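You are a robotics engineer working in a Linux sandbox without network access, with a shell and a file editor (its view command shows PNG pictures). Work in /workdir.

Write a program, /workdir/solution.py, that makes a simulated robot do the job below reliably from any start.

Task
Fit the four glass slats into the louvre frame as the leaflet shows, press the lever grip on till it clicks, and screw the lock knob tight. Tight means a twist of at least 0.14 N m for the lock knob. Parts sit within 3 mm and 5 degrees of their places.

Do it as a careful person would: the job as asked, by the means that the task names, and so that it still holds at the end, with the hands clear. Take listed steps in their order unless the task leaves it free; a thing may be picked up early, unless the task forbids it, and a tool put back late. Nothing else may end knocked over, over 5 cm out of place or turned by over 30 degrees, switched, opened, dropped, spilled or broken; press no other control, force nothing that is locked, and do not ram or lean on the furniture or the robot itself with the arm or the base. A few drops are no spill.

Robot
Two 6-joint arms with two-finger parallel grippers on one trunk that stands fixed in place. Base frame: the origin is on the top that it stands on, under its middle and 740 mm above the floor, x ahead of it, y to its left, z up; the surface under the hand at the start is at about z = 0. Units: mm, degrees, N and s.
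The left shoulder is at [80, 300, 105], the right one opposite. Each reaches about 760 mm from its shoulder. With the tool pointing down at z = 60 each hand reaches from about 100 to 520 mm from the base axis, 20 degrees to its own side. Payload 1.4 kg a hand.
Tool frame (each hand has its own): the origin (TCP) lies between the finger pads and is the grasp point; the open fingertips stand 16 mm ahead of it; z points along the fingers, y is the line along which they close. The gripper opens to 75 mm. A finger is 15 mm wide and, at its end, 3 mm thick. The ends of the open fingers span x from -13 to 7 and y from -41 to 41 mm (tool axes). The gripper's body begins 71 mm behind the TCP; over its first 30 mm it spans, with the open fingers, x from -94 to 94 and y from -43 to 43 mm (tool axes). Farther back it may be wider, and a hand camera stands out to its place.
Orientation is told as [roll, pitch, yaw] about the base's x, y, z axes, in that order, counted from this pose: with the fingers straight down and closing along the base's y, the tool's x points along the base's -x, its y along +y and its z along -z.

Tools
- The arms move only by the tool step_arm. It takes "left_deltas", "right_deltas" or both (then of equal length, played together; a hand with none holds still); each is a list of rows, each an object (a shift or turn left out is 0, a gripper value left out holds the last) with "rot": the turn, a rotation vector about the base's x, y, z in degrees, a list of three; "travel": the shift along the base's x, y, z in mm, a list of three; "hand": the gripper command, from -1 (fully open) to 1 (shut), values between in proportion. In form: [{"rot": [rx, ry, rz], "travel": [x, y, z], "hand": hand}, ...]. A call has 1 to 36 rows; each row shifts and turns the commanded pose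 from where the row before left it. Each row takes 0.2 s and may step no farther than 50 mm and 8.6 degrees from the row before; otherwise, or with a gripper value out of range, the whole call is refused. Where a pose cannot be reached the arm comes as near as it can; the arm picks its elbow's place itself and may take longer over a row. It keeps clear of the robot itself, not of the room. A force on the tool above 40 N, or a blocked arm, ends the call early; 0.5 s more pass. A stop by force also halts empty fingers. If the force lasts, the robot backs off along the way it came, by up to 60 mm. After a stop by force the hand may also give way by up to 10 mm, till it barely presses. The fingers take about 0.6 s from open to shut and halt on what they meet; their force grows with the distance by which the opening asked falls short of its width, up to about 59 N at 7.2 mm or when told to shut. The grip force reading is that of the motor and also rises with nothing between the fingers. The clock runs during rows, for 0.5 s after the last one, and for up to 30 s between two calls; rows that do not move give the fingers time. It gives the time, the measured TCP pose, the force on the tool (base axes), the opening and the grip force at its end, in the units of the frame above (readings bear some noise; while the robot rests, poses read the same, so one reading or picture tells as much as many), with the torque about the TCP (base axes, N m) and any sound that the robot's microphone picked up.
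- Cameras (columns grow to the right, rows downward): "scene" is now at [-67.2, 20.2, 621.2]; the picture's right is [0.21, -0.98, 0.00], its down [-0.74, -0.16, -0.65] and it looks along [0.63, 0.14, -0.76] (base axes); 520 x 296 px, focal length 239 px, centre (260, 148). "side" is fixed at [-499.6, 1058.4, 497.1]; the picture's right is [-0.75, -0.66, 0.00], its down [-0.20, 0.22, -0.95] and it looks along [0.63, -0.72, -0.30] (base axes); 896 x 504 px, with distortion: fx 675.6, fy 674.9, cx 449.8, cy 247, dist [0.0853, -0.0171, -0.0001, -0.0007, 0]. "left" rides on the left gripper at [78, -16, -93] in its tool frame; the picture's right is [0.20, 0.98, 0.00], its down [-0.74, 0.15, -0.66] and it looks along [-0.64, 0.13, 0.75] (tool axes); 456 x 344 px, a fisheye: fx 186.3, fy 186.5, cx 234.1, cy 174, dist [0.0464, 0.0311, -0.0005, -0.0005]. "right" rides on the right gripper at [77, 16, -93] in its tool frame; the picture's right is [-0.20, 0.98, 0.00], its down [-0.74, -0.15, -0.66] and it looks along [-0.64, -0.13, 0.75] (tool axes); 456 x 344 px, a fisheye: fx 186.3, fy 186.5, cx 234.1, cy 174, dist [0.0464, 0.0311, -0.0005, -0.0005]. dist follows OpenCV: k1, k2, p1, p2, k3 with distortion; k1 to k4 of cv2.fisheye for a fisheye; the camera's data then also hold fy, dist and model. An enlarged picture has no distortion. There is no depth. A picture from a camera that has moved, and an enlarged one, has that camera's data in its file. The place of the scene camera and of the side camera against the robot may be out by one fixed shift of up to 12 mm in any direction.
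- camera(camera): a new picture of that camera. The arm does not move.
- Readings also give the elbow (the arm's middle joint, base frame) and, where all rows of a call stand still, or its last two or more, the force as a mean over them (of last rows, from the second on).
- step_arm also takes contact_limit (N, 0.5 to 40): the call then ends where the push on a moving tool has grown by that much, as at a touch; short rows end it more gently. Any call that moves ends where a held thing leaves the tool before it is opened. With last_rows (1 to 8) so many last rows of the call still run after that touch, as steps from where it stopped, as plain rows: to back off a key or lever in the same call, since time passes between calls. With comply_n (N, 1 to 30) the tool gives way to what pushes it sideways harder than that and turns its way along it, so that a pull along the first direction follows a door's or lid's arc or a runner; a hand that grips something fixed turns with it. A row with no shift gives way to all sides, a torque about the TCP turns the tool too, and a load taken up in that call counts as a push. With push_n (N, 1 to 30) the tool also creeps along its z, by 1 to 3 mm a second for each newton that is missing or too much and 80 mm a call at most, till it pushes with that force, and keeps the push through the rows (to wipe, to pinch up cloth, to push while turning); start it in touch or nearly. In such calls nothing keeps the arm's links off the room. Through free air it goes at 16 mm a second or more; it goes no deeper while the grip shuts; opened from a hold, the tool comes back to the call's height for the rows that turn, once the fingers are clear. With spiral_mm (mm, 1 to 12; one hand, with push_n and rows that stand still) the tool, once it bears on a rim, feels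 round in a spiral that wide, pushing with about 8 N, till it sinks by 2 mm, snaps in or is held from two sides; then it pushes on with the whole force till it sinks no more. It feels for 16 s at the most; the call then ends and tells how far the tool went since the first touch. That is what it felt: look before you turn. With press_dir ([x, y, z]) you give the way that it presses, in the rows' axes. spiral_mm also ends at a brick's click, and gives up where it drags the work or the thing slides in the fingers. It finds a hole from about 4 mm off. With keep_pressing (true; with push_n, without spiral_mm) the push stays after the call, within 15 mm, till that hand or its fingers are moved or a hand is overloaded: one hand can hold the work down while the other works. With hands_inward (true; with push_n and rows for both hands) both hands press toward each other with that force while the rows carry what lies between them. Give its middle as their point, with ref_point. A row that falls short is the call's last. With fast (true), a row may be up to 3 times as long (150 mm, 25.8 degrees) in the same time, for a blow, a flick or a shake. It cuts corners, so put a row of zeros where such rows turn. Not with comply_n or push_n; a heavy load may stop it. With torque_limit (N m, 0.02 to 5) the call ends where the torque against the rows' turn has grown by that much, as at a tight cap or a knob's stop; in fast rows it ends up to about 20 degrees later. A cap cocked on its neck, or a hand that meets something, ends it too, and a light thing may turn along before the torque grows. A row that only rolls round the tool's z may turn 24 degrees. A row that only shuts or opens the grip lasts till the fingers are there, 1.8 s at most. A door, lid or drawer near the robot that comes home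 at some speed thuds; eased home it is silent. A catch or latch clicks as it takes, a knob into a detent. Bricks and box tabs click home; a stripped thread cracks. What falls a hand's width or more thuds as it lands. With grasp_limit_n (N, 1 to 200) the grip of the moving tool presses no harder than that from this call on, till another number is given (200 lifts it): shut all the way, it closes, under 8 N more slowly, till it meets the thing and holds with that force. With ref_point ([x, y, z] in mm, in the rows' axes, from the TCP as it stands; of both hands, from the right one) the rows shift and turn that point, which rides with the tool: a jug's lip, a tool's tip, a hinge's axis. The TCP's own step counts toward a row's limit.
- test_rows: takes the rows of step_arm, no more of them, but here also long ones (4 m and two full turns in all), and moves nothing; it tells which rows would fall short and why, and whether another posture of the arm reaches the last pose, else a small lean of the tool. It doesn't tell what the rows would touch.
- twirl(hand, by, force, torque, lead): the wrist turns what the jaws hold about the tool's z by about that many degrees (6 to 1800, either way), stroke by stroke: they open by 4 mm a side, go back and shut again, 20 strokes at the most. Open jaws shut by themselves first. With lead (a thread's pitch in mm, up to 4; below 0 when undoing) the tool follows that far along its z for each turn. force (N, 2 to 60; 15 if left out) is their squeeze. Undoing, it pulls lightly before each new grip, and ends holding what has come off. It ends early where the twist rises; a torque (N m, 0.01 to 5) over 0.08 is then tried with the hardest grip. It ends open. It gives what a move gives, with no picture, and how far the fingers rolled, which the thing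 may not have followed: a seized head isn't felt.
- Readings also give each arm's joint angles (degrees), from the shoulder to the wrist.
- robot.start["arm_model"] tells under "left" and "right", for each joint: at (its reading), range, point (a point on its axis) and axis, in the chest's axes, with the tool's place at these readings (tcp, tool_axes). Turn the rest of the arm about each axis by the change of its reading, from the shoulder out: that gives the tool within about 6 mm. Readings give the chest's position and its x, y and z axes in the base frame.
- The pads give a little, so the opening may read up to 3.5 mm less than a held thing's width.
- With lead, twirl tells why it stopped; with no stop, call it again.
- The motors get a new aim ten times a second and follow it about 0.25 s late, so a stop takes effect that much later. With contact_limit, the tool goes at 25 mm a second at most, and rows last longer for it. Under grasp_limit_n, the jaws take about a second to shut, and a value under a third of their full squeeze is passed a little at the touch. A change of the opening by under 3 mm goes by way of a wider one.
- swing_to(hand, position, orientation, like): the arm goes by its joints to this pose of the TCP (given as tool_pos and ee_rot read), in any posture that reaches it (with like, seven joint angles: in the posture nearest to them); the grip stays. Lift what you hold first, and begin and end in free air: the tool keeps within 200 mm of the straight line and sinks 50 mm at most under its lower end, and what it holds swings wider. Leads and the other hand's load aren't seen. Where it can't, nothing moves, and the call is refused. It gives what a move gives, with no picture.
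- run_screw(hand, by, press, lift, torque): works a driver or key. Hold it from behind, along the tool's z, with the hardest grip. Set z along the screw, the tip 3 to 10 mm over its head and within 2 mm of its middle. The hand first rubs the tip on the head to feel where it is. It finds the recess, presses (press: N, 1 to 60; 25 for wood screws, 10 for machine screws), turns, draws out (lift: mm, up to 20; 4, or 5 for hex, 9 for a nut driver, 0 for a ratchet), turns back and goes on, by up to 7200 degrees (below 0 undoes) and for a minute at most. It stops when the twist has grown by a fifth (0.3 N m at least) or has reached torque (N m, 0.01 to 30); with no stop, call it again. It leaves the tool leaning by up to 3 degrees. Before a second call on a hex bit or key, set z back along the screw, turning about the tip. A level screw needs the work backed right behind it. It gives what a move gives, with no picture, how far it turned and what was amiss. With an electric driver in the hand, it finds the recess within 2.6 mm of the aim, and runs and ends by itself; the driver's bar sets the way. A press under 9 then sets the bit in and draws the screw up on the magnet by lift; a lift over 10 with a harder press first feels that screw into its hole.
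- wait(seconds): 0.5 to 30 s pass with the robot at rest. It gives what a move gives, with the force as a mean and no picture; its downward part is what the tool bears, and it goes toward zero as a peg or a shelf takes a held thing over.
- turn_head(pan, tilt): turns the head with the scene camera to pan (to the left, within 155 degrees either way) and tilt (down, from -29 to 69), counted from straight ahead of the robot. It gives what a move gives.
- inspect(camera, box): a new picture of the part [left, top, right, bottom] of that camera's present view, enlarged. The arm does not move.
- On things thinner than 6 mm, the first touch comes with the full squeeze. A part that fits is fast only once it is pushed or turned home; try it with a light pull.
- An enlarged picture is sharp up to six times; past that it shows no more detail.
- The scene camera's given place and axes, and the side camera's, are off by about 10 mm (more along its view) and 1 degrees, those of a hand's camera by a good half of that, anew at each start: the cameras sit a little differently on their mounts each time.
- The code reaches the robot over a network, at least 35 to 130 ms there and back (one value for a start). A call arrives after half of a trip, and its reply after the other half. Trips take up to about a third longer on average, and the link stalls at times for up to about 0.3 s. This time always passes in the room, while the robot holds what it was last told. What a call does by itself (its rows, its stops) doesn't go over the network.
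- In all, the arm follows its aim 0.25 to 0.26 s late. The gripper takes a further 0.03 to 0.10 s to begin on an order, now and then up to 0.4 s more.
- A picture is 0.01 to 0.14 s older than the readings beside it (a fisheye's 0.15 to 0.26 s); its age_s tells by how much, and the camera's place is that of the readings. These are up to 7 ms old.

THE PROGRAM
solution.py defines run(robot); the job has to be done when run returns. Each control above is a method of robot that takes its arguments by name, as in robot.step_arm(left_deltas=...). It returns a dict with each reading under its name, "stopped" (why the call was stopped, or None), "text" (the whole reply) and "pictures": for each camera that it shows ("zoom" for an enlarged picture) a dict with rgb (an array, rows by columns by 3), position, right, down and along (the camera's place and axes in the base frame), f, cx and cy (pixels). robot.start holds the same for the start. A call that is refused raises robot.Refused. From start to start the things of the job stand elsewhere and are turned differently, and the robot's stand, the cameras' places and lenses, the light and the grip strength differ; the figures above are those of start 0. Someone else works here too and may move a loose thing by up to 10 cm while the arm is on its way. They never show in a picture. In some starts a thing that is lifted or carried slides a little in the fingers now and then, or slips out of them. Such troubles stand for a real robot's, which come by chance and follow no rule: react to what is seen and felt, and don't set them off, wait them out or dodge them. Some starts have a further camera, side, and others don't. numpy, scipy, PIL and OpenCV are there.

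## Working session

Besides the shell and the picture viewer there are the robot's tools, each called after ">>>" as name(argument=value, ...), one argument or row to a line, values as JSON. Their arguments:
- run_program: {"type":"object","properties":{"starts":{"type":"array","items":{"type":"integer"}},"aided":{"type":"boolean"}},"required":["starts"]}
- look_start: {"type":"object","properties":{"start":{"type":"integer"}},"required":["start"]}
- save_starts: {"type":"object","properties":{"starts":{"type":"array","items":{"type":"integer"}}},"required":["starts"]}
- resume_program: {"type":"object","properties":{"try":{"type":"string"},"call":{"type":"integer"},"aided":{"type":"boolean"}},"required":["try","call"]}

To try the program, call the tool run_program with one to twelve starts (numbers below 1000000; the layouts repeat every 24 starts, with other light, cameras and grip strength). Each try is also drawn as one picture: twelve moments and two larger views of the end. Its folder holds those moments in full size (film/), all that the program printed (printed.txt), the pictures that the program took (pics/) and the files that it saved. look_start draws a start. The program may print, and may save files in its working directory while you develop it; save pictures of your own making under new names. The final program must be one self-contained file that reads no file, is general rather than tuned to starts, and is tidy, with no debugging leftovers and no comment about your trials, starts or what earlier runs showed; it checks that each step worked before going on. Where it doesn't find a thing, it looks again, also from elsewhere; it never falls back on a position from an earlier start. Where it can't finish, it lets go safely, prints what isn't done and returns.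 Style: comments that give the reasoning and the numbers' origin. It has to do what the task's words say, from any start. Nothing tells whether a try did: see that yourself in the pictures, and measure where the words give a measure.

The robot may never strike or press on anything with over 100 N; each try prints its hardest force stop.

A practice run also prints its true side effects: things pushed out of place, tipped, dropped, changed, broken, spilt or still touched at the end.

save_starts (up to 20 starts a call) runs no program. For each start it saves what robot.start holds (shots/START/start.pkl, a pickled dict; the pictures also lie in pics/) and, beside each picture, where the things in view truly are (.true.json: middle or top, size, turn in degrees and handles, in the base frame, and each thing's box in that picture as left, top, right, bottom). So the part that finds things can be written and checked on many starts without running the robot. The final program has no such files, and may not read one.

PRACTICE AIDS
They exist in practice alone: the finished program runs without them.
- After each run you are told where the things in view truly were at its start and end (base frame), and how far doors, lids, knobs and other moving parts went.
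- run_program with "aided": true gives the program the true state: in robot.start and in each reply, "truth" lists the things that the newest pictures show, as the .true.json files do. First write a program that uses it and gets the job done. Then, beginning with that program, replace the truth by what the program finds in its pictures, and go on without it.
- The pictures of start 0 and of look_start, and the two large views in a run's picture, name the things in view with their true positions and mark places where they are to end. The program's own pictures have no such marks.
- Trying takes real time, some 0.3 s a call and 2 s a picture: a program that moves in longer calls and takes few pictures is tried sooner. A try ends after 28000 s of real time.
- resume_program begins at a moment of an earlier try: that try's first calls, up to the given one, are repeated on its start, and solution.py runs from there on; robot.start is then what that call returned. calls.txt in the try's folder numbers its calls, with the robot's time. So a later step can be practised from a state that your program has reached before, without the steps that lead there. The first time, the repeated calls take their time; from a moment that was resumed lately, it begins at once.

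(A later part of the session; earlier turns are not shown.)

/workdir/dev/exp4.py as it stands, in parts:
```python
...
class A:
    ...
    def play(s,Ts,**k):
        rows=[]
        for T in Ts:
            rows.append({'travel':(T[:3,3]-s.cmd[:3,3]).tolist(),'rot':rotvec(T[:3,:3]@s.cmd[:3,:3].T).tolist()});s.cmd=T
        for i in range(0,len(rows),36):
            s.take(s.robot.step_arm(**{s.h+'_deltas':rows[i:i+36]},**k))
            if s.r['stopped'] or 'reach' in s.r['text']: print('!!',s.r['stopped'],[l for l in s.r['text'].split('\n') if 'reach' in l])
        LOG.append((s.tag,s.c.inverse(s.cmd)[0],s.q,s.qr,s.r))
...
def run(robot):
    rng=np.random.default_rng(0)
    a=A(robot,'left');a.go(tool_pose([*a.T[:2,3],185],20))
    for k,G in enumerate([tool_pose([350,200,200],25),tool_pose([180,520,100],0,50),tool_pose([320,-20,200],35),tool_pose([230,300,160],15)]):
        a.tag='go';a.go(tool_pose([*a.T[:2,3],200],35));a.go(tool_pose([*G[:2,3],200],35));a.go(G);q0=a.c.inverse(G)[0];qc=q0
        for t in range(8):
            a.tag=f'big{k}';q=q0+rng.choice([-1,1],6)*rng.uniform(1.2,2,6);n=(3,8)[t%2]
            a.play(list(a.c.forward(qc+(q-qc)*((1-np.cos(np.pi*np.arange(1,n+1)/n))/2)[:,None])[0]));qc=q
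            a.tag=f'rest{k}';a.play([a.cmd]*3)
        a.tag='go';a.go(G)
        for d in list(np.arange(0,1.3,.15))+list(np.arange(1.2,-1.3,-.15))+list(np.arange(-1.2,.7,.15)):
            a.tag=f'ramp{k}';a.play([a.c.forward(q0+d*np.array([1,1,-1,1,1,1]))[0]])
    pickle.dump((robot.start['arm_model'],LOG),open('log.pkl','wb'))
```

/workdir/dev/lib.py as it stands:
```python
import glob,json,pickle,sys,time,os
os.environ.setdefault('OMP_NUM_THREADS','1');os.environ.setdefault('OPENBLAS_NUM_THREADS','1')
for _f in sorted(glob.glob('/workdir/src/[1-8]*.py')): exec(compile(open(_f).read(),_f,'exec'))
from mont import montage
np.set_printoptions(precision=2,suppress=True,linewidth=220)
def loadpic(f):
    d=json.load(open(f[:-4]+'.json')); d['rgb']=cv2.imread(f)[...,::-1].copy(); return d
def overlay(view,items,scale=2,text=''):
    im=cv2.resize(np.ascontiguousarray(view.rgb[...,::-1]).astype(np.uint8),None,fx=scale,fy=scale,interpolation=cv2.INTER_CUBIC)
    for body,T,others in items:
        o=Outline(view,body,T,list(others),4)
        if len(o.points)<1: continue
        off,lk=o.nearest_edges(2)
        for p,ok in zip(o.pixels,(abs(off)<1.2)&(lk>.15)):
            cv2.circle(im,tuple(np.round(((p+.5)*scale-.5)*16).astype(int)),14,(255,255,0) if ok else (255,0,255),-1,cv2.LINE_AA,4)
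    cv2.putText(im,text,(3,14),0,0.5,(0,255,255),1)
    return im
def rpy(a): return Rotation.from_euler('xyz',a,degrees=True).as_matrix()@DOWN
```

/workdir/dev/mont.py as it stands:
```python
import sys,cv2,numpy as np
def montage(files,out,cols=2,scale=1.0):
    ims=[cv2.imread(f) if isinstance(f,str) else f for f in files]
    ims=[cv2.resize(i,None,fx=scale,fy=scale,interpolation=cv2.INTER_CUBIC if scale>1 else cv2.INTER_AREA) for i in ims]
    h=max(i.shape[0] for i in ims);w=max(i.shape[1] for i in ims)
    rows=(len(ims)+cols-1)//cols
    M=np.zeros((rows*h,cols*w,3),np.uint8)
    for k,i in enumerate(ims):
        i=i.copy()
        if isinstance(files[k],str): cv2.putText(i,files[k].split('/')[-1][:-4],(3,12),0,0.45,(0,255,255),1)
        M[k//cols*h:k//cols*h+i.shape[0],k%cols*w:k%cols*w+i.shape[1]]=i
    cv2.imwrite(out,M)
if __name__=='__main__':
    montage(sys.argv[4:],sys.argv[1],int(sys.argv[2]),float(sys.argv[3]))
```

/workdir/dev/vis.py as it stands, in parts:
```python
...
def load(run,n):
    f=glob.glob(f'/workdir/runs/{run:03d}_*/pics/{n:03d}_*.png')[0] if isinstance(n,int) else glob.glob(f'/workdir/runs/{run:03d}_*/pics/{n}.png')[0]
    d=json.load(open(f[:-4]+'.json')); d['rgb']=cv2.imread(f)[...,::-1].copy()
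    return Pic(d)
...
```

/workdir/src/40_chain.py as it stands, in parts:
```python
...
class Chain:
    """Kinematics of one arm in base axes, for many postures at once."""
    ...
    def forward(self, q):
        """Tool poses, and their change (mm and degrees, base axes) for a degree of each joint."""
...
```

>>> run_program(
  starts=[2,6],
  aided=true,
)

```text
start 2: the program ran to its end; ended at 256 s after 237 calls; force stops 0; side effects: none; picture: runs/010_start2/film.png
truly, at the start (base frame, mm): glass slat middle [365.0, -60.0, 62.0], turned -90.0 degrees; glass slat middle [365.0, -103.0, 62.0], turned -90.0 degrees; glass slat middle [365.0, -146.0, 62.0], turned -90.0 degrees; glass slat middle [365.0, -189.0, 62.0], turned -90.0 degrees; lever grip middle [311.0, 522.0, 20.0], turned 42.0 degrees; lock knob middle [286.0, 472.0, 21.0], turned 57.0 degrees; louvre frame middle [365.0, 190.0, 68.0], turned -90.0 degrees; tambi press work board middle [425.0, 520.0, -235.0], turned 0.0 degrees; louvre work board middle [385.0, 140.0, 17.0], turned -90.0 degrees
truly, at the end (base frame, mm): glass slat middle [365.0, -60.0, 62.0], turned -90.0 degrees; glass slat middle [365.0, -103.0, 62.0], turned -90.0 degrees; glass slat middle [365.0, -146.0, 62.0], turned -90.0 degrees; glass slat middle [365.0, -189.0, 62.0], turned -90.0 degrees; lever grip middle [311.0, 522.0, 20.0], turned 42.0 degrees; lock knob middle [286.0, 472.0, 21.0], turned 57.0 degrees; louvre frame middle [365.0, 190.0, 68.0], turned -90.0 degrees; louvre work board middle [385.0, 140.0, 17.0], turned -90.0 degrees

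start 6: the program ran to its end; ended at 249 s after 237 calls; force stops 0; side effects: none; picture: runs/010_start6/film.png
truly, at the start (base frame, mm): glass slat middle [315.0, -110.0, 62.0], turned -90.0 degrees; glass slat middle [315.0, -153.0, 62.0], turned -90.0 degrees; glass slat middle [315.0, -196.0, 62.0], turned -90.0 degrees; glass slat middle [315.0, -239.0, 62.0], turned -90.0 degrees; lever grip middle [225.0, 477.0, 20.0], turned -4.0 degrees; lock knob middle [363.0, 493.0, 9.0], turned -56.0 degrees; louvre frame middle [315.0, 140.0, 68.0], turned -90.0 degrees; louvre leaflet middle [635.0, 117.0, 133.0], turned -90.0 degrees; louvre work board middle [335.0, 90.0, 17.0], turned -90.0 degrees
truly, at the end (base frame, mm): glass slat middle [315.0, -110.0, 62.0], turned -90.0 degrees; glass slat middle [315.0, -153.0, 62.0], turned -90.0 degrees; glass slat middle [315.0, -196.0, 62.0], turned -90.0 degrees; glass slat middle [315.0, -239.0, 62.0], turned -90.0 degrees; lever grip middle [225.0, 477.0, 20.0], turned -4.0 degrees; lock knob middle [363.0, 493.0, 9.0], turned -56.0 degrees; louvre frame middle [315.0, 140.0, 68.0], turned -90.0 degrees; louvre work board middle [335.0, 90.0, 17.0], turned -90.0 degrees; louvre leaflet middle [635.0, 117.0, 133.0], turned -90.0 degrees
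```

```bash
cat > /tmp/k2.py <<'E'
import sys; sys.path.insert(0,'/workdir/dev')
from lib import *
im=np.full((8*150,6*230,3),255,np.uint8)
for n,f in enumerate(sorted(glob.glob('/workdir/runs/010*/log.pkl'))):
    m,L=pickle.load(open(f,'rb'));c=Chain(m['left'],np.array([0,0,105]))
    tag=np.array([l[0] for l in L]);qc=np.array([l[1] for l in L]);q=np.array([l[2] for l in L]);qr=np.array([l[3] for l in L])
    W=np.array([np.r_[l[4]['left_ft_force'],np.radians(l[4]['left_moment'])*1000] for l in L]);J=c.forward(q)[1]
    tau=np.degrees(np.einsum('nij,ni->nj',J,W))/1000;lead=qc-q
    print(f,'q-qr',(q-qr).mean(0),(q-qr).std(0))
    for j in range(6):
        p=np.polyfit(lead[:,j],tau[:,j],1);print(j,'K Nm/rad %.1f'%np.degrees(p[0]),'off %.3f'%p[1],'res %.3f'%np.std(np.polyval(p,lead[:,j])-tau[:,j]),end=' | ')
    print()
    for k in range(4):
        i=np.nonzero(tag==f'big{k}')[0];d=q[i]-q[i-1]
        print(k,'rest change',abs(q[i+1]-q[i]).max(0))
        for j in range(6): print('  ',j,'+',lead[i,j][d[:,j]>1],'-',lead[i,j][d[:,j]<-1])
        i=tag==f'ramp{k}'
        for j in range(6):
            P=np.c_[(qc[i,j]-qc[i,j][0])*80+115+230*j,-(q[i,j]-qc[i,j][0])*55+75+150*(k+4*n)].astype(np.int32)
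            cv2.polylines(im,[P],False,(0,0,0));[cv2.circle(im,tuple(p),2,(0,0,255),-1) for p in P];cv2.drawMarker(im,(115+230*j,75+150*(k+4*n)),(255,0,0))
cv2.imwrite('/tmp/a.png',im)
E
python3 /tmp/k2.py
```

```text
/workdir/runs/010_start2/log.pkl q-qr [-0.02 -0.04  0.01  0.03  0.   -0.03] [0.05 0.05 0.07 0.06 0.05 0.06]
0 K Nm/rad -20.2 off -0.011 res 0.216 | 1 K Nm/rad 4.8 off 0.051 res 0.309 | 2 K Nm/rad -42.9 off -0.220 res 0.357 | 3 K Nm/rad 22.5 off -0.001 res 0.358 | 4 K Nm/rad 5.0 off -0.002 res 0.110 | 5 K Nm/rad -5.0 off -0.011 res 0.056 | 
0 rest change [0.05 0.12 0.19 0.2  0.24 0.17]
   0 + [0.67 0.53] - [-0.53 -0.39]
   1 + [0.89 0.85 0.59 0.52] - [-1.   -1.15 -1.16]
   2 + [1.04 1.04] - [-1.08 -0.88]
   3 + [0.7  0.99] - [-0.84 -0.81]
   4 + [0.85 0.68 0.55] - [-0.61 -0.74 -0.78]
   5 + [0.67 0.63] - [-0.61]
1 rest change [0.12 0.07 0.1  0.17 0.43 0.2 ]
   0 + [0.3  0.15] - [-0.54 -0.5 ]
   1 + [0.88 0.69] - [-0.84 -1.01]
   2 + [0.56 0.61] - [-1.02 -0.81 -1.  ]
   3 + [0.48 0.72 0.66] - [-0.6  -0.75]
   4 + [0.67 0.28 0.44] - [-0.67 -0.92]
   5 + [0.71 0.57 0.66] - [-0.73 -0.72]
2 rest change [0.07 0.09 0.16 0.42 0.12 0.25]
   0 + [0.34 0.38] - [-0.33 -0.45]
   1 + [1.1] - [-1.14]
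   2 + [ 0.22 -0.19] - [-0.89 -1.13]
   3 + [0.61 0.99 0.7 ] - [-0.32 -0.24 -0.64]
   4 + [0.73 0.83] - [-0.76]
   5 + [0.69 0.6  0.54] - [-0.72 -0.99]
3 rest change [0.06 0.2  0.11 0.24 0.21 0.09]
   0 + [0.55 0.56 0.37] - [-0.64 -0.62]
   1 + [0.6  0.86 0.63] - [-0.28 -0.44]
   2 + [0.38 0.34 0.48] - [-1.29 -1.12 -1.49]
   3 + [0.64] - []
   4 + [0.75 0.7 ] - [-0.73 -0.74]
   5 + [0.82 0.78] - [-0.63 -0.64]
/workdir/runs/010_start6/log.pkl q-qr [ 0.02  0.01 -0.04  0.03  0.01  0.03] [0.05 0.06 0.07 0.06 0.04 0.06]
0 K Nm/rad -17.2 off -0.031 res 0.209 | 1 K Nm/rad 5.0 off 0.054 res 0.282 | 2 K Nm/rad -43.2 off -0.274 res 0.367 | 3 K Nm/rad 25.0 off -0.027 res 0.364 | 4 K Nm/rad 2.1 off 0.003 res 0.107 | 5 K Nm/rad -4.0 off -0.011 res 0.057 | 
0 rest change [0.19 0.08 0.14 0.38 0.6  0.09]
   0 + [0.41 0.46] - [-0.56 -0.37]
   1 + [0.95 1.05 0.7  1.  ] - [-1.01 -0.83]
   2 + [1.05 0.81] - [-0.53 -0.7 ]
   3 + [0.27 0.85] - [-1.18 -1.14]
   4 + [0.67 0.85 0.46] - [-0.77 -1.06 -0.76]
   5 + [0.73 0.71] - [-0.76]
1 rest change [0.08 0.13 0.11 0.28 0.3  0.25]
   0 + [0.4  0.35] - [-0.32  0.02]
   1 + [0.33 0.86] - [-0.95 -0.83]
   2 + [0.88 0.6 ] - [-1.08 -0.76 -0.8 ]
   3 + [0.66 0.64 0.65] - [-0.57 -0.43]
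   4 + [0.76 0.79 0.61] - [-0.73 -0.82]
   5 + [0.72 0.67 0.88] - [-0.82 -0.5 ]
2 rest change [0.06 0.1  0.19 0.25 0.37 0.13]
   0 + [0.27 0.11] - [-0.2  -0.46]
   1 + [1.1] - []
   2 + [0.23 0.14] - [-1.48 -1.06]
   3 + [0.78 0.85 0.86] - [-0.33 -0.39 -0.59]
   4 + [0.89 1.18] - [-0.72]
   5 + [0.88 0.8  0.56] - [-0.76 -1.  ]
3 rest change [0.11 0.08 0.22 0.12 0.12 0.4 ]
   0 + [0.2  0.43] - [-0.84 -0.82]
   1 + [0.83 0.59 0.75] - [ 0.09 -0.2 ]
   2 + [0.39 0.18 0.35] - [-1.47 -1.42 -1.21 -1.45]
   3 + [0.57] - []
   4 + [0.96 0.86] - [-0.81 -1.04]
   5 + [0.56 0.65] - [-1.01 -1.17]
```

View /tmp/a.png

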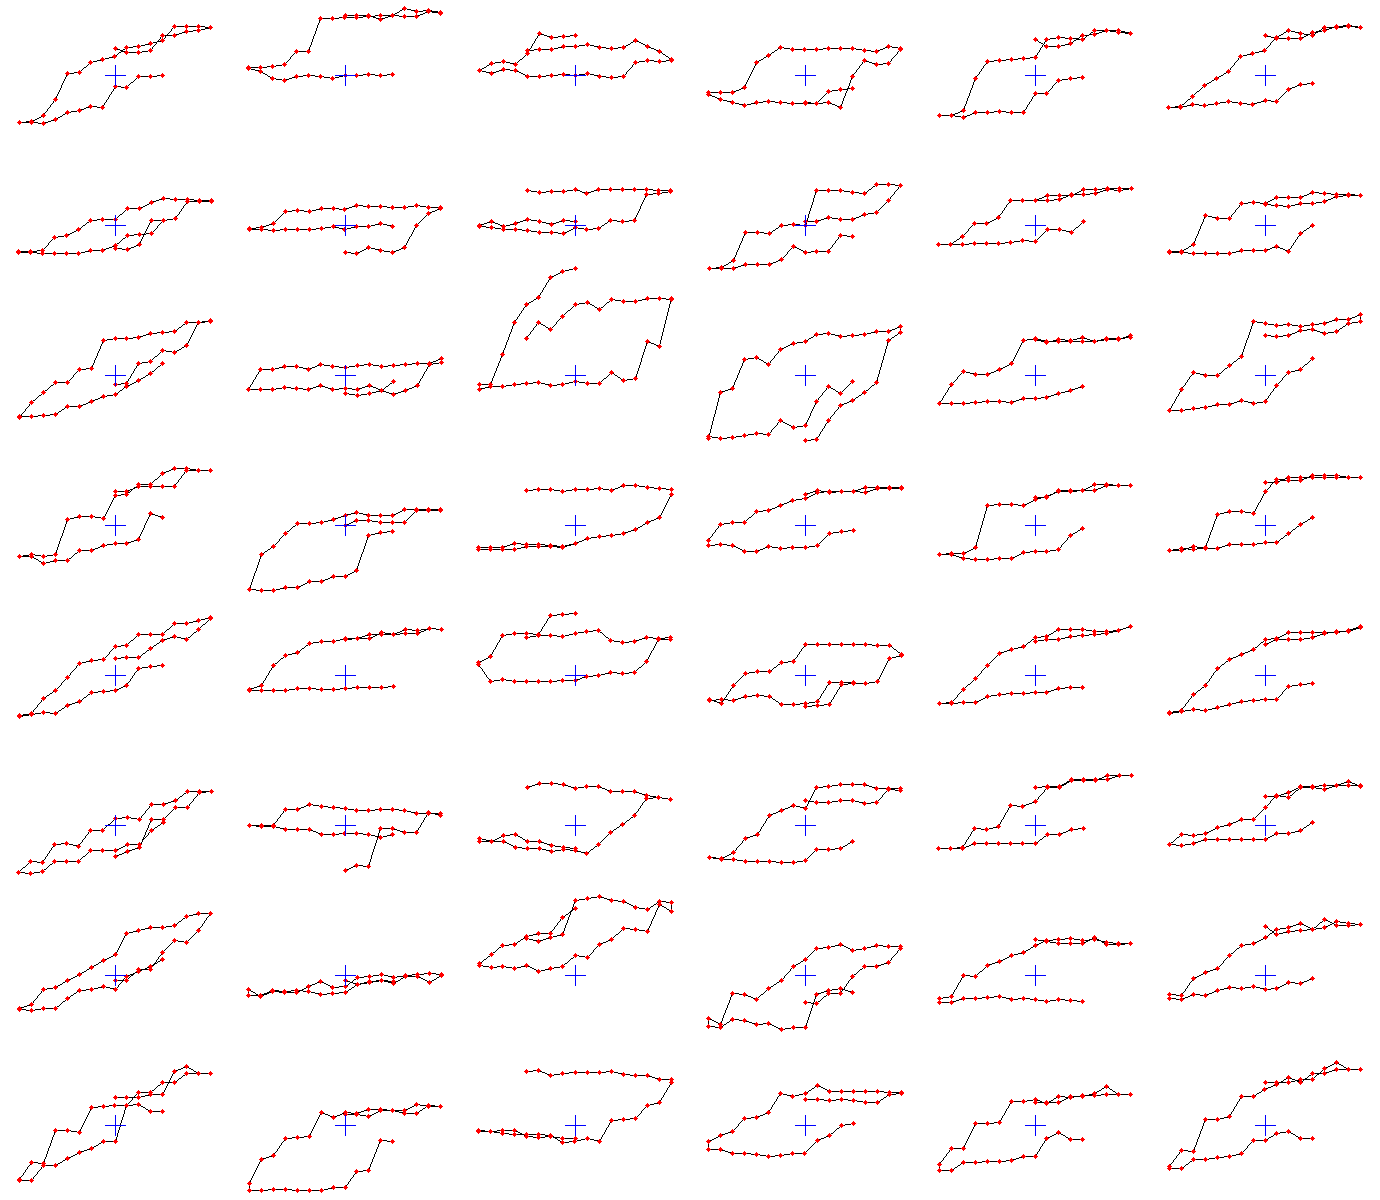

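```bash
cd /workdir && python3 - <<'E'
s=open('dev/exp4.py').read()
a=s.index("        for t in range(8):");b=s.index("    pickle.dump")
s=s[:a]+"""        B=np.array([.55,1,-1,.8,.8,.8])
        for hi,lo,n in((.8,.8,10),(1,1,10),(1.2,1.2,10),(1.4,1.4,10),(1.6,1.6,10),(1.5,.8,14),(1.8,.8,14)):
            for t in range(10):
                a.tag=f'{k} {hi} {lo} {t%2}';q=q0+rng.uniform(-2,2,6);i=np.arange(n+3)
                base=qc+(q-qc)*np.minimum((i+1)/3,1)[:,None];amp=np.r_[[hi]*3,np.linspace(hi,lo,n)]*(-1.)**(i+t)
                a.play(list(a.c.forward(np.vstack([base+amp[:,None]*B,q]))[0]));qc=q
"""+s[b:]
open('dev/exp5.py','w').write(s)
E
cat src/10*.py src/40*.py dev/exp5.py > solution.py
cat > /tmp/k3.py <<'E'
import sys; sys.path.insert(0,'/workdir/dev')
from lib import *
for n,f in enumerate(sorted(glob.glob('/workdir/runs/011*/log.pkl'))):
    m,L=pickle.load(open(f,'rb'));c=Chain(m['left'],np.array([0,0,105]))
    tag=np.array([l[0][:-2] for l in L]);ph=np.array([1 if l[0][-1:]=='0' else -1 for l in L]);qc=np.array([l[1] for l in L]);q=np.array([l[2] for l in L])
    for t in sorted(set(tag)):
        if not t: continue
        i=np.nonzero(tag==t)[0];e=q[i]-qc[i];d=np.tanh((q[i]-q[i-1])/.2)
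        co=np.array([np.linalg.lstsq(np.c_[np.ones(len(i)),d[:,j],ph[i]*(1,1,-1,1,1,1)[j]],e[:,j],rcond=None)[0] for j in range(6)])
        p=c.forward(q[i])[0][:,:3,3]-c.forward(qc[i])[0][:,:3,3]
        print('%-10s'%t,'bias',co[:,0],'dir',co[:,1],'ph',co[:,2],'sd',p.std(0))
E
```

```text
(no output)
```

>>> run_program(
  starts=[3,7],
  aided=true,
)

```text
start 3: the program ran to its end; ended at 1047 s after 293 calls; force stops 0; side effects: none; picture: runs/011_start3/film.png
truly, at the start (base frame, mm): glass slat middle [365.0, -60.0, 62.0], turned -90.0 degrees; glass slat middle [365.0, -103.0, 62.0], turned -90.0 degrees; glass slat middle [365.0, -146.0, 62.0], turned -90.0 degrees; glass slat middle [365.0, -189.0, 62.0], turned -90.0 degrees; lever grip middle [252.0, 455.0, 32.0], turned -158.0 degrees; lock knob middle [346.0, 519.0, 9.0], turned -40.0 degrees; louvre frame middle [365.0, 190.0, 68.0], turned -90.0 degrees; louvre work board middle [385.0, 140.0, 17.0], turned -90.0 degrees
truly, at the end (base frame, mm): glass slat middle [365.0, -60.0, 62.0], turned -90.0 degrees; glass slat middle [365.0, -103.0, 62.0], turned -90.0 degrees; glass slat middle [365.0, -146.0, 62.0], turned -90.0 degrees; glass slat middle [365.0, -189.0, 62.0], turned -90.0 degrees; lever grip middle [252.0, 455.0, 32.0], turned -158.0 degrees; lock knob middle [346.0, 519.0, 9.0], turned -40.0 degrees; louvre frame middle [365.0, 190.0, 68.0], turned -90.0 degrees; louvre work board middle [385.0, 140.0, 17.0], turned -90.0 degrees

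start 7: the program ran to its end; ended at 1072 s after 293 calls; force stops 0; side effects: none; picture: runs/011_start7/film.png
truly, at the start (base frame, mm): glass slat middle [315.0, -60.0, 62.0], turned -90.0 degrees; glass slat middle [315.0, -103.0, 62.0], turned -90.0 degrees; glass slat middle [315.0, -146.0, 62.0], turned -90.0 degrees; glass slat middle [315.0, -189.0, 62.0], turned -90.0 degrees; lever grip middle [398.0, 520.0, 10.0], turned -178.0 degrees; lock knob middle [424.0, 443.0, 21.0], turned -136.0 degrees; louvre frame middle [315.0, 190.0, 68.0], turned -90.0 degrees; louvre work board middle [335.0, 140.0, 17.0], turned -90.0 degrees; louvre leaflet middle [632.0, 114.0, 133.0], turned -90.0 degrees
truly, at the end (base frame, mm): glass slat middle [315.0, -60.0, 62.0], turned -90.0 degrees; glass slat middle [315.0, -103.0, 62.0], turned -90.0 degrees; glass slat middle [315.0, -146.0, 62.0], turned -90.0 degrees; glass slat middle [315.0, -189.0, 62.0], turned -90.0 degrees; lever grip middle [398.0, 520.0, 10.0], turned -178.0 degrees; lock knob middle [424.0, 443.0, 21.0], turned -136.0 degrees; louvre frame middle [315.0, 190.0, 68.0], turned -90.0 degrees; louvre work board middle [335.0, 140.0, 17.0], turned -90.0 degrees; louvre leaflet middle [632.0, 114.0, 133.0], turned -90.0 degrees
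```

```bash
python3 /tmp/k3.py
```

```text
0 0.8 0.8  bias [-0.04  0.07  0.26  0.15 -0.09  0.05] dir [-0.2  -0.47 -0.47 -0.35 -0.29 -0.26] ph [0.06 0.13 0.01 0.08 0.09 0.08] sd [2.24 1.33 3.64]
0 1 1      bias [ 0.06  0.03  0.23  0.03 -0.02  0.07] dir [-0.12 -0.35 -0.31 -0.38 -0.14 -0.11] ph [0.02 0.07 0.02 0.14 0.09 0.03] sd [1.58 0.98 2.09]
0 1.2 1.2  bias [ 0.13  0.12  0.23 -0.02  0.13  0.14] dir [-0.12 -0.24 -0.27 -0.31 -0.14 -0.18] ph [0.07 0.02 0.01 0.02 0.08 0.07] sd [1.21 0.74 1.93]
0 1.4 1.4  bias [ 0.06  0.09  0.25 -0.09  0.02  0.08] dir [-0.12 -0.14 -0.22 -0.26 -0.12 -0.12] ph [0.05 0.13 0.09 0.04 0.07 0.06] sd [1.25 0.72 1.32]
0 1.5 0.8  bias [ 0.01  0.05  0.09  0.11 -0.    0.02] dir [-0.14 -0.21 -0.14 -0.27 -0.14 -0.12] ph [ 0.01  0.06 -0.05 -0.02  0.01  0.01] sd [1.   0.92 1.7 ]
0 1.6 1.6  bias [ 0.08  0.15  0.2  -0.04  0.11  0.12] dir [-0.07 -0.11 -0.04 -0.16 -0.04 -0.05] ph [0.08 0.04 0.11 0.07 0.09 0.13] sd [0.53 0.51 0.52]
0 1.8 0.8  bias [ 0.02  0.02  0.02  0.18 -0.03  0.02] dir [-0.07 -0.21 -0.14 -0.26 -0.03 -0.1 ] ph [ 0.01 -0.01 -0.02 -0.02  0.13  0.06] sd [0.93 0.63 1.55]
1 0.8 0.8  bias [ 0.07  0.01 -0.11  0.3  -0.07  0.15] dir [-0.2  -0.42 -0.42 -0.25 -0.31 -0.38] ph [-0.    0.11  0.02  0.07  0.02 -0.04] sd [1.22 1.51 1.86]
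1 1 1      bias [ 0.06  0.12 -0.14  0.3  -0.07  0.13] dir [-0.17 -0.4  -0.39 -0.2  -0.28 -0.16] ph [ 0.04  0.05 -0.02 -0.01  0.08  0.06] sd [0.89 1.52 1.87]
1 1.2 1.2  bias [ 0.12  0.03 -0.21  0.36  0.02  0.19] dir [-0.12 -0.26 -0.29 -0.2  -0.64 -0.14] ph [0.07 0.13 0.1  0.03 0.47 0.01] sd [0.86 1.29 1.24]
1 1.4 1.4  bias [ 0.14  0.06 -0.13  0.32 -0.04  0.23] dir [-0.11 -0.28 -0.14 -0.06 -0.16 -0.11] ph [0.05 0.05 0.13 0.04 0.05 0.11] sd [0.84 1.02 0.75]
1 1.5 0.8  bias [ 0.11  0.08 -0.28  0.46 -0.02  0.13] dir [-0.1  -0.33 -0.14 -0.07 -0.15 -0.12] ph [0.06 0.   0.08 0.06 0.04 0.04] sd [1.13 0.77 1.46]
1 1.6 1.6  bias [ 0.19 -0.   -0.1   0.35 -0.04  0.22] dir [-0.01 -0.23 -0.   -0.04 -0.06 -0.03] ph [0.04 0.05 0.12 0.11 0.04 0.06] sd [0.34 0.33 0.63]
1 1.8 0.8  bias [ 0.    0.06 -0.25  0.53 -0.02  0.02] dir [-0.1  -0.25 -0.14 -0.1  -0.14 -0.06] ph [-0.02 -0.01 -0.03  0.04 -0.01 -0.01] sd [0.63 0.76 1.03]
2 0.8 0.8  bias [-0.13  0.02 -0.28  0.04 -0.29 -0.19] dir [-0.2  -0.65 -0.36 -0.29 -0.45 -0.27] ph [ 0.01  0.06 -0.14  0.02  0.1  -0.  ] sd [1.74 1.86 5.25]
2 1 1      bias [-0.11  0.33 -0.34  0.09 -0.22 -0.2 ] dir [-0.15 -0.6  -0.16 -0.32 -0.35 -0.18] ph [0.02 0.09 0.12 0.06 0.04 0.03] sd [1.43 1.53 3.68]
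2 1.2 1.2  bias [-0.08  0.04  0.09 -0.12 -0.19 -0.17] dir [-0.13 -0.61 -0.09 -0.17 -0.26 -0.17] ph [0.04 0.03 0.04 0.08 0.04 0.05] sd [1.57 1.39 3.66]
2 1.4 1.4  bias [-0.08 -0.03  0.2  -0.13 -0.22 -0.23] dir [-0.08 -0.81 -0.05 -0.11 -0.13 -0.11] ph [0.04 0.29 0.07 0.03 0.09 0.06] sd [0.85 1.31 2.89]
2 1.5 0.8  bias [-0.16 -0.   -0.04 -0.04 -0.29 -0.26] dir [-0.13 -0.51 -0.12 -0.28 -0.27 -0.14] ph [0.01 0.08 0.02 0.01 0.1  0.01] sd [1.21 1.5  3.4 ]
2 1.6 1.6  bias [-0.17  0.02  0.17 -0.1  -0.24 -0.29] dir [-0.08 -0.42  0.26 -0.13 -0.09 -0.06] ph [ 0.07  0.09 -0.2   0.09  0.03  0.13] sd [0.96 0.88 2.78]
2 1.8 0.8  bias [-0.14 -0.15  0.29 -0.21 -0.21 -0.29] dir [-0.11 -0.6   0.09 -0.25 -0.26 -0.08] ph [0.02 0.06 0.01 0.01 0.03 0.05] sd [0.84 0.7  3.76]
3 0.8 0.8  bias [-0.32  0.15 -0.28  0.23 -0.3  -0.21] dir [-0.18 -0.07 -0.44 -0.4  -0.29 -0.19] ph [0.12 0.03 0.11 0.03 0.1  0.07] sd [2.3  1.2  2.01]
3 1 1      bias [-0.4   0.19 -0.07  0.18 -0.4  -0.34] dir [-0.07 -0.03 -0.47 -0.34 -0.17 -0.15] ph [0.08 0.08 0.03 0.06 0.1  0.05] sd [1.82 0.56 1.67]
3 1.2 1.2  bias [-0.42  0.19 -0.11  0.17 -0.35 -0.4 ] dir [-0.07 -0.04 -0.32 -0.28 -0.19 -0.09] ph [0.02 0.14 0.07 0.05 0.05 0.02] sd [1.24 0.45 1.44]
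3 1.4 1.4  bias [-0.29  0.2  -0.06  0.14 -0.34 -0.38] dir [-0.1  -0.03 -0.13 -0.16 -0.45 -0.1 ] ph [ 0.04  0.25  0.13  0.08 -0.28  0.09] sd [0.77 0.47 0.73]
3 1.5 0.8  bias [-0.3   0.2  -0.09  0.21 -0.29 -0.32] dir [-0.12  0.02 -0.33 -0.23 -0.07 -0.14] ph [ 0.05  0.02 -0.01  0.08  0.14  0.04] sd [1.6  0.72 1.41]
3 1.6 1.6  bias [-0.33  0.22 -0.13  0.15 -0.29 -0.33] dir [-0.04  0.43 -0.11 -0.11 -0.05 -0.04] ph [ 0.08 -0.09  0.09  0.09  0.11  0.11] sd [0.74 0.13 1.07]
3 1.8 0.8  bias [-0.26  0.14  0.02  0.02 -0.32 -0.25] dir [-0.08 -0.01 -0.19 -0.2  -0.16 -0.05] ph [ 0.02  0.01  0.02  0.02  0.03 -0.01] sd [1.44 0.51 1.03]
0 0.8 0.8  bias [-0.    0.02  0.23 -0.08 -0.   -0.06] dir [-0.14 -0.41 -0.39 -0.54 -0.32 -0.31] ph [0.02 0.03 0.12 0.01 0.05 0.07] sd [2.23 1.21 3.67]
0 1 1      bias [ 0.02  0.04  0.2  -0.06  0.01 -0.06] dir [-0.09 -0.39 -0.32 -0.38 -0.22 -0.13] ph [0.07 0.03 0.08 0.08 0.13 0.1 ] sd [1.72 0.87 2.46]
0 1.2 1.2  bias [ 0.06  0.02  0.3  -0.09  0.1   0.  ] dir [-0.08 -0.23 -0.22 -0.28 -0.12 -0.13] ph [0.05 0.14 0.13 0.13 0.09 0.07] sd [0.82 0.39 1.78]
0 1.4 1.4  bias [ 0.06  0.04  0.32 -0.13  0.03 -0.01] dir [-0.1  -0.3  -0.28 -0.27 -0.16 -0.08] ph [ 0.05 -0.02  0.03  0.05  0.06  0.11] sd [1.25 0.87 2.06]
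0 1.5 0.8  bias [ 0.11 -0.02  0.16  0.07  0.12 -0.03] dir [-0.08 -0.33 -0.24 -0.27 -0.17 -0.09] ph [-0.02  0.04 -0.08 -0.09  0.02  0.01] sd [1.02 0.79 2.4 ]
0 1.6 1.6  bias [ 0.07 -0.01  0.32 -0.1   0.09 -0.02] dir [-0.04 -0.19 -0.07 -0.18 -0.05 -0.11] ph [0.03 0.11 0.13 0.11 0.07 0.04] sd [0.52 0.54 1.01]
0 1.8 0.8  bias [ 0.11 -0.12  0.11  0.14  0.11 -0.03] dir [-0.02 -0.26 -0.16 -0.24 -0.07 -0.09] ph [-0.03  0.03  0.05  0.03  0.01 -0.03] sd [1.12 0.72 1.99]
1 0.8 0.8  bias [ 0.05 -0.16 -0.12  0.33 -0.1  -0.02] dir [-0.23 -0.44 -0.39 -0.26 -0.29 -0.28] ph [0.06 0.25 0.   0.05 0.03 0.04] sd [1.16 1.43 2.22]
1 1 1      bias [ 0.11 -0.02 -0.18  0.36 -0.04  0.08] dir [-0.12 -0.51 -0.33 -0.19 -0.21 -0.13] ph [ 0.05 -0.01  0.    0.04  0.07  0.03] sd [1.15 1.6  2.23]
1 1.2 1.2  bias [ 0.18  0.03 -0.22  0.43 -0.02  0.09] dir [-0.14 -0.33 -0.18 -0.2  -0.23 -0.15] ph [ 0.01  0.15  0.09 -0.01  0.1   0.02] sd [0.81 1.24 1.45]
1 1.4 1.4  bias [ 0.21 -0.05 -0.13  0.34 -0.03  0.1 ] dir [-0.11 -0.35 -0.23  0.01 -0.13 -0.02] ph [ 0.02  0.03 -0.01  0.06  0.07  0.04] sd [0.47 0.94 1.33]
1 1.5 0.8  bias [ 0.21  0.1  -0.38  0.52 -0.02  0.06] dir [-0.07 -0.4  -0.22 -0.09 -0.21 -0.13] ph [0.06 0.01 0.   0.04 0.02 0.06] sd [1.   0.85 1.67]
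1 1.6 1.6  bias [ 0.21 -0.08 -0.26  0.36 -0.01  0.13] dir [-0.04 -0.25 -0.1  -0.07 -0.09  0.03] ph [0.04 0.17 0.06 0.1  0.12 0.11] sd [0.61 0.75 1.09]
1 1.8 0.8  bias [ 0.04 -0.06 -0.35  0.47 -0.05 -0.02] dir [-0.11 -0.26 -0.18 -0.06 -0.15 -0.09] ph [ 0.    0.05 -0.02 -0.02  0.05  0.04] sd [0.62 0.9  1.16]
2 0.8 0.8  bias [-0.12 -0.16 -0.13  0.1  -0.13 -0.3 ] dir [-0.23 -0.71 -0.4  -0.39 -0.48 -0.25] ph [ 0.01  0.02 -0.01  0.07  0.11  0.  ] sd [1.67 1.83 5.38]
2 1 1      bias [-0.09  0.07  0.11 -0.03 -0.15 -0.27] dir [-0.13 -0.7  -0.18 -0.32 -0.27 -0.16] ph [0.05 0.13 0.03 0.06 0.1  0.05] sd [1.22 1.51 3.99]
2 1.2 1.2  bias [-0.05 -0.13  0.24 -0.09 -0.04 -0.31] dir [-0.14 -0.69 -0.22 -0.17 -0.32 -0.13] ph [0.02 0.1  0.12 0.09 0.11 0.08] sd [1.56 1.43 3.7 ]
2 1.4 1.4  bias [-0.06 -0.13  0.28 -0.11 -0.04 -0.3 ] dir [-0.07 -0.64 -0.12 -0.2  -0.19 -0.07] ph [0.05 0.08 0.01 0.02 0.13 0.08] sd [0.89 1.36 2.98]
2 1.5 0.8  bias [-0.15 -0.35  0.49 -0.34 -0.07 -0.39] dir [-0.08 -0.63 -0.19 -0.23 -0.31 -0.11] ph [ 0.01  0.1   0.12  0.09  0.05 -0.01] sd [1.06 1.28 3.51]
2 1.6 1.6  bias [-0.08 -0.32  0.54 -0.42 -0.1  -0.44] dir [-0.08 -0.47  0.25 -0.05 -0.13 -0.03] ph [ 0.05  0.11 -0.13  0.13  0.09  0.08] sd [0.78 1.01 3.1 ]
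2 1.8 0.8  bias [-0.06 -0.2   0.45 -0.18 -0.01 -0.33] dir [-0.1  -0.62 -0.03 -0.16 -0.24 -0.06] ph [ 0.05  0.05 -0.   -0.01  0.05  0.04] sd [0.89 0.95 3.96]
3 0.8 0.8  bias [-0.47  0.06 -0.37  0.26 -0.34 -0.53] dir [-0.17 -0.15 -0.48 -0.59 -0.32 -0.26] ph [0.13 0.08 0.13 0.26 0.13 0.1 ] sd [2.49 1.18 1.91]
3 1 1      bias [-0.46  0.07 -0.25  0.24 -0.29 -0.53] dir [-0.09 -0.12 -0.43 -0.3  -0.2  -0.14] ph [0.1  0.07 0.03 0.09 0.07 0.05] sd [1.55 0.6  1.84]
3 1.2 1.2  bias [-0.41  0.09 -0.25  0.22 -0.27 -0.49] dir [ 0.01  0.01 -0.29 -0.25 -0.16 -0.12] ph [-0.    0.08  0.03  0.    0.07  0.13] sd [1.46 0.46 1.31]
3 1.4 1.4  bias [-0.43  0.19 -0.3   0.18 -0.29 -0.52] dir [-0.01  0.04 -0.27 -0.25 -0.01 -0.02] ph [0.03 0.18 0.03 0.03 0.11 0.05] sd [1.11 0.35 1.07]
3 1.5 0.8  bias [-0.38  0.21 -0.2   0.11 -0.21 -0.47] dir [-0.15 -0.06 -0.28 -0.25 -0.17 -0.11] ph [ 0.04  0.05  0.04  0.13 -0.01  0.01] sd [1.5  0.63 1.29]
3 1.6 1.6  bias [-0.3   0.18 -0.26  0.11 -0.22 -0.46] dir [ 0.01  0.48 -0.2  -0.17 -0.03  0.03] ph [ 0.09 -0.12  0.18  0.13  0.08  0.1 ] sd [0.91 0.24 1.19]
3 1.8 0.8  bias [-0.26  0.13 -0.07 -0.04 -0.13 -0.46] dir [-0.05  0.01 -0.14 -0.21 -0.04 -0.01] ph [ 0.    0.01  0.05 -0.01  0.    0.05] sd [1.59 0.25 0.88]
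```

```bash
cat > /tmp/k4.py <<'E'
import sys; sys.path.insert(0,'/workdir/dev')
from lib import *
for n,f in enumerate(sorted(glob.glob('/workdir/runs/010*/log.pkl'))):
    m,L=pickle.load(open(f,'rb'));c=Chain(m['left'],np.array([0,0,105]))
    tag=np.array([l[0] for l in L]);qc=np.array([l[1] for l in L]);q=np.array([l[2] for l in L])
    W=np.array([np.r_[l[4]['left_ft_force'],l[4]['left_moment']] for l in L]);J=c.forward(q)[1].copy();J[:,:3]=np.degrees(J[:,:3])/1000
    lead=np.radians(qc-q);tau=np.einsum('nij,ni->nj',J,W)
    for k in range(4):
        i=np.array([t[-1:]==str(k) for t in tag]);A=np.c_[lead[i],np.ones(i.sum())]
        co=np.linalg.lstsq(A,tau[i],rcond=None)[0];print(k,q[i].mean(0),'res',(A@co-tau[i]).std(0));print(co.T if n==0 and k<2 else np.diag(co))
print(L[5][4]['text'])
E
python3 /tmp/k4.py
```

```text
0 [21.21 -2.54 91.26 68.42 98.93 19.34] res [0.16 0.14 0.24 0.17 0.09 0.03]
[[-13.51  -1.02   8.75   6.31   6.27  -8.48   0.07]
 [-12.9   -2.41 -24.67  -4.66   0.48   7.97  -0.04]
 [-34.44  22.99 -37.93  -5.15   8.3    9.43   0.03]
 [-23.2   24.66 -16.59  -3.37   7.53   2.23   0.07]
 [  7.42   0.94  -3.41  -2.67  -5.83   4.96  -0.03]
 [  1.33  -2.72   1.4    0.92  -0.47  -3.1   -0.01]]
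1 [-59.98   5.01 105.06  70.14  90.11  -9.77] res [0.12 0.13 0.21 0.14 0.08 0.03]
[[  6.41  -8.25  -5.29  -7.82  -1.78  -5.29  -0.  ]
 [  5.23  -7.67 -19.86  -9.64   2.15  -1.67  -0.07]
 [ 13.34   6.62 -46.26 -22.4   -2.12  -0.26  -0.19]
 [  6.61  14.34 -21.25 -11.38  -4.46   0.92  -0.1 ]
 [ -5.06   6.23   5.14   5.4   -1.14   5.84   0.01]
 [  2.1   -1.55  -1.84  -1.31  -1.24  -4.02  -0.01]]
2 [ 58.12  20.36  66.08  73.68 119.41  52.8 ] res [0.22 0.26 0.37 0.26 0.09 0.04]
[ -3.38  -6.58 -27.23   1.56  -1.9   -2.73]
3 [  0.3  -25.87 115.65  75.56  89.94   0.01] res [0.1  0.09 0.22 0.12 0.1  0.04]
[-13.4   -7.48 -35.11  -1.2   -3.27  -2.64]
0 [21.33 -2.7  91.28 68.43 99.04 19.38] res [0.17 0.19 0.3  0.19 0.09 0.03]
[ -3.41  -8.43 -40.58  -8.52  -0.02  -3.29]
1 [-60.05   5.05 104.92  70.14  90.12  -9.65] res [0.14 0.12 0.23 0.16 0.09 0.03]
[-14.53  -0.85 -29.27  -2.97  -5.25  -3.13]
2 [ 58.19  20.41  66.05  73.68 119.37  52.83] res [0.23 0.2  0.34 0.27 0.09 0.04]
[ -4.56   0.43 -56.94  -2.66  -1.82  -1.93]
3 [  0.41 -25.87 115.79  75.5   89.93   0.12] res [0.11 0.08 0.19 0.11 0.1  0.04]
[-10.63  -1.63 -38.98 -10.33  -4.52  -3.25]
time: 8.8
left_tool_pos: [348.7, 192.2, 187.5]
left_ee_rot: [-0.1, -23.4, -2.3]
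left_ft_force: [0.0, 0.7, 0.1]
left_mean force: [-0.34, 0.53, 0.77]
left_moment: [0.03, -0.01, 0.05]
left_width: 75.0
left_grip_force: 0.0
left_joint angles: [22.1, -2.1, 0.0, 92.7, 67.2, 97.6, 18.3]
left_elbow: [69.9, 296.0, 369.0]
right_tool_pos: [397.7, -294.6, 122.5]
right_ee_rot: [0.7, 1.2, -0.2]
right_ft_force: [-0.7, 0.8, 0.4]
right_mean force: [-0.01, 0.04, -0.1]
right_moment: [0.0, 0.01, 0.0]
right_width: 75.0
right_grip_force: 0.1
right_joint angles: [0.5, 25.8, 0.0, 73.6, 81.8, 89.3, 0.7]
right_elbow: [194.9, -299.0, 342.7]
left joints allow a turn about the tool's z of: [140.0, -100.0]
chest position: [-0.0, 0.1, 104.9]
chest axes: [[1.0, 0.0, 0.0], [0.0, 1.0, 0.0], [0.0, 0.0, 1.0]]
head pan, tilt: [24.0, 57.4]
```

```bash
cd /workdir && python3 - <<'E'
import json,glob,pickle
for s in range(24):
    T={}
    for f in glob.glob(f'shots/{s}/pics/*.true.json'):
        d=json.load(open(f));d=d if isinstance(d,list) else d.get('things',d)
        for t in d: T[t['name']]=t
    F=T['louvre frame']['centre'];d=pickle.load(open(f'shots/{s}/start.pkl','rb'))
    r=lambda n:[round(T[n]['centre'][0]-F[0]),round(T[n]['centre'][1]-F[1]),round(T[n]['centre'][2])] if n in T else None
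    print(s,F[:2],'leaf',r('louvre leaflet'),'grip',r('lever grip'),'knob',r('lock knob'),[n for n in T if T[n].get('centre',[0,0,-99])[2]>-50 and n[:2] not in('lo','le','gl')],d['left_tool_pos'],d['right_tool_pos'])
print(T['lock knob'])
E
python3 - <<'E'
import cv2
a=cv2.imread('/workdir/shots/0/pics/000_side.png')
cv2.imwrite('/tmp/a.png',cv2.resize(a[70:330,230:640],None,fx=3,fy=3,interpolation=cv2.INTER_CUBIC))
E
head -c 600 runs/011_start3/calls.txt
```

```text
0 [365.0, 190.0] leaf [314, -62, 133] grip [-115, 330, 10] knob [-47, 322, 13] [] [397.8, 294.7, 105.2] [398.3, -295.4, 123.7]
1 [365.0, 190.0] leaf None grip [16, 254, 32] knob [72, 326, 13] [] [207.1, 516.6, 118.1] [397.9, -295.2, 125.6]
2 [365.0, 190.0] leaf None grip [-54, 332, 20] knob [-79, 282, 21] [] [193.6, 524.0, 114.1] [398.2, -296.0, 122.2]
3 [365.0, 190.0] leaf None grip [-113, 265, 32] knob [-19, 329, 9] [] [199.9, 520.0, 113.3] [397.7, -295.2, 122.0]
4 [315.0, 290.0] leaf [310, -31, 133] grip [-120, 274, 32] knob [23, 231, 21] [] [421.4, 294.1, 118.0] [397.2, -294.8, 125.9]
5 [365.0, 90.0] leaf [310, -26, 133] grip [-27, 325, 20] knob [-88, 337, 9] [] [249.9, 485.1, 100.9] [397.6, -294.3, 124.1]
6 [315.0, 140.0] leaf [320, -23, 133] grip [-90, 337, 20] knob [48, 353, 9] [] [442.7, 291.9, 106.3] [397.6, -294.8, 122.6]
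7 [315.0, 190.0] leaf [317, -76, 133] grip [83, 330, 10] knob [109, 253, 21] [] [425.3, 293.5, 114.6] [398.3, -295.4, 122.0]
8 [315.0, 240.0] leaf None grip [-4, 330, 10] knob [54, 328, 9] [] [189.1, 628.1, 109.1] [397.8, -294.6, 122.5]
9 [315.0, 240.0] leaf [311, -83, 133] grip [86, 335, 20] knob [-70, 285, 21] [] [397.8, 294.5, 114.5] [397.6, -294.8, 122.1]
10 [365.0, 290.0] leaf [312, -80, 133] grip [-89, 332, 20] knob [-2, 345, 9] [] [398.0, 294.6, 127.9] [397.4, -294.3, 121.4]
11 [315.0, 90.0] leaf [300, -50, 133] grip [90, 328, 20] knob [-120, 265, 21] [] [397.1, 295.3, 110.9] [397.7, -294.5, 125.0]
12 [365.0, 190.0] leaf None grip [-137, 244, 32] knob [-13, 349, 9] [] [201.8, 519.3, 112.9] [397.3, -294.5, 122.2]
13 [365.0, 140.0] leaf None grip [10, 291, 32] knob [62, 328, 9] [] [228.5, 501.0, 114.4] [398.4, -295.0, 122.6]
14 [365.0, 90.0] leaf [311, -52, 133] grip [-40, 235, 32] knob [63, 354, 9] [] [398.3, 294.8, 116.3] [398.3, -292.9, 123.3]
15 [365.0, 190.0] leaf None grip [-32, 255, 32] knob [34, 358, 9] [] [205.1, 517.6, 111.6] [397.8, -295.2, 122.1]
16 [365.0, 190.0] leaf None grip [-54, 332, 10] knob [53, 354, 9] [] [196.4, 521.9, 114.1] [397.5, -295.2, 122.6]
17 [315.0, 140.0] leaf [312, -78, 133] grip [-20, 273, 32] knob [104, 304, 21] [] [398.1, 294.3, 111.4] [398.9, -294.9, 122.0]
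18 [315.0, 190.0] leaf None grip [-131, 257, 32] knob [89, 274, 21] [] [189.0, 526.4, 113.9] [397.1, -294.6, 122.9]
19 [365.0, 140.0] leaf [308, -51, 133] grip [-97, 222, 32] knob [-122, 299, 21] [] [397.3, 293.6, 115.1] [398.4, -294.8, 122.4]
20 [365.0, 190.0] leaf None grip [-57, 256, 32] knob [68, 330, 9] [] [203.6, 518.3, 113.7] [397.2, -294.5, 122.0]
21 [365.0, 190.0] leaf None grip [-106, 222, 32] knob [23, 333, 9] [] [207.0, 516.4, 109.1] [397.6, -294.5, 122.4]
22 [365.0, 240.0] leaf [305, -73, 133] grip [-112, 289, 32] knob [14, 340, 9] [] [397.6, 294.4, 124.5] [398.1, -294.6, 118.2]
23 [365.0, 190.0] leaf [314, -30, 133] grip [15, 322, 20] knob [-2, 236, 21] [] [398.6, 294.5, 121.2] [398.3, -295.3, 122.0]
{'name': 'lock knob', 'centre': [363.0, 426.0, 21.0], 'size': [28.0, 27.0, 18.0], 'yaw': -152.0, 'tilt': 0, 'foot_top_z': [12.0, 30.0], 'box': [348, 92, 370, 118]}
1 1.8 s step_arm
2 3.2 s step_arm
3 8.3 s step_arm
4 9.5 s step_arm
5 12.8 s step_arm
6 16.2 s step_arm
7 19.6 s step_arm
8 22.9 s step_arm
9 26.3 s step_arm
10 29.7 s step_arm
11 33.0 s step_arm
12 36.4 s step_arm
13 39.8 s step_arm
14 43.1 s step_arm
15 46.5 s step_arm
16 49.9 s step_arm
17 53.2 s step_arm
18 56.6 s step_arm
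19 59.9 s step_arm
20 63.3 s step_arm
21 66.6 s step_arm
22 70.0 s step_arm
23 73.4 s step_arm
24 76.7 s step_arm
25 80.1 s step_arm
26 83.5 s step_arm
27 86.8 s step_arm
28 90.2 s step_arm
29 93.6 s step_arm
30 96.9 s step_arm
31 100.3 s step_arm
32 103.7 s step_arm
33 
```

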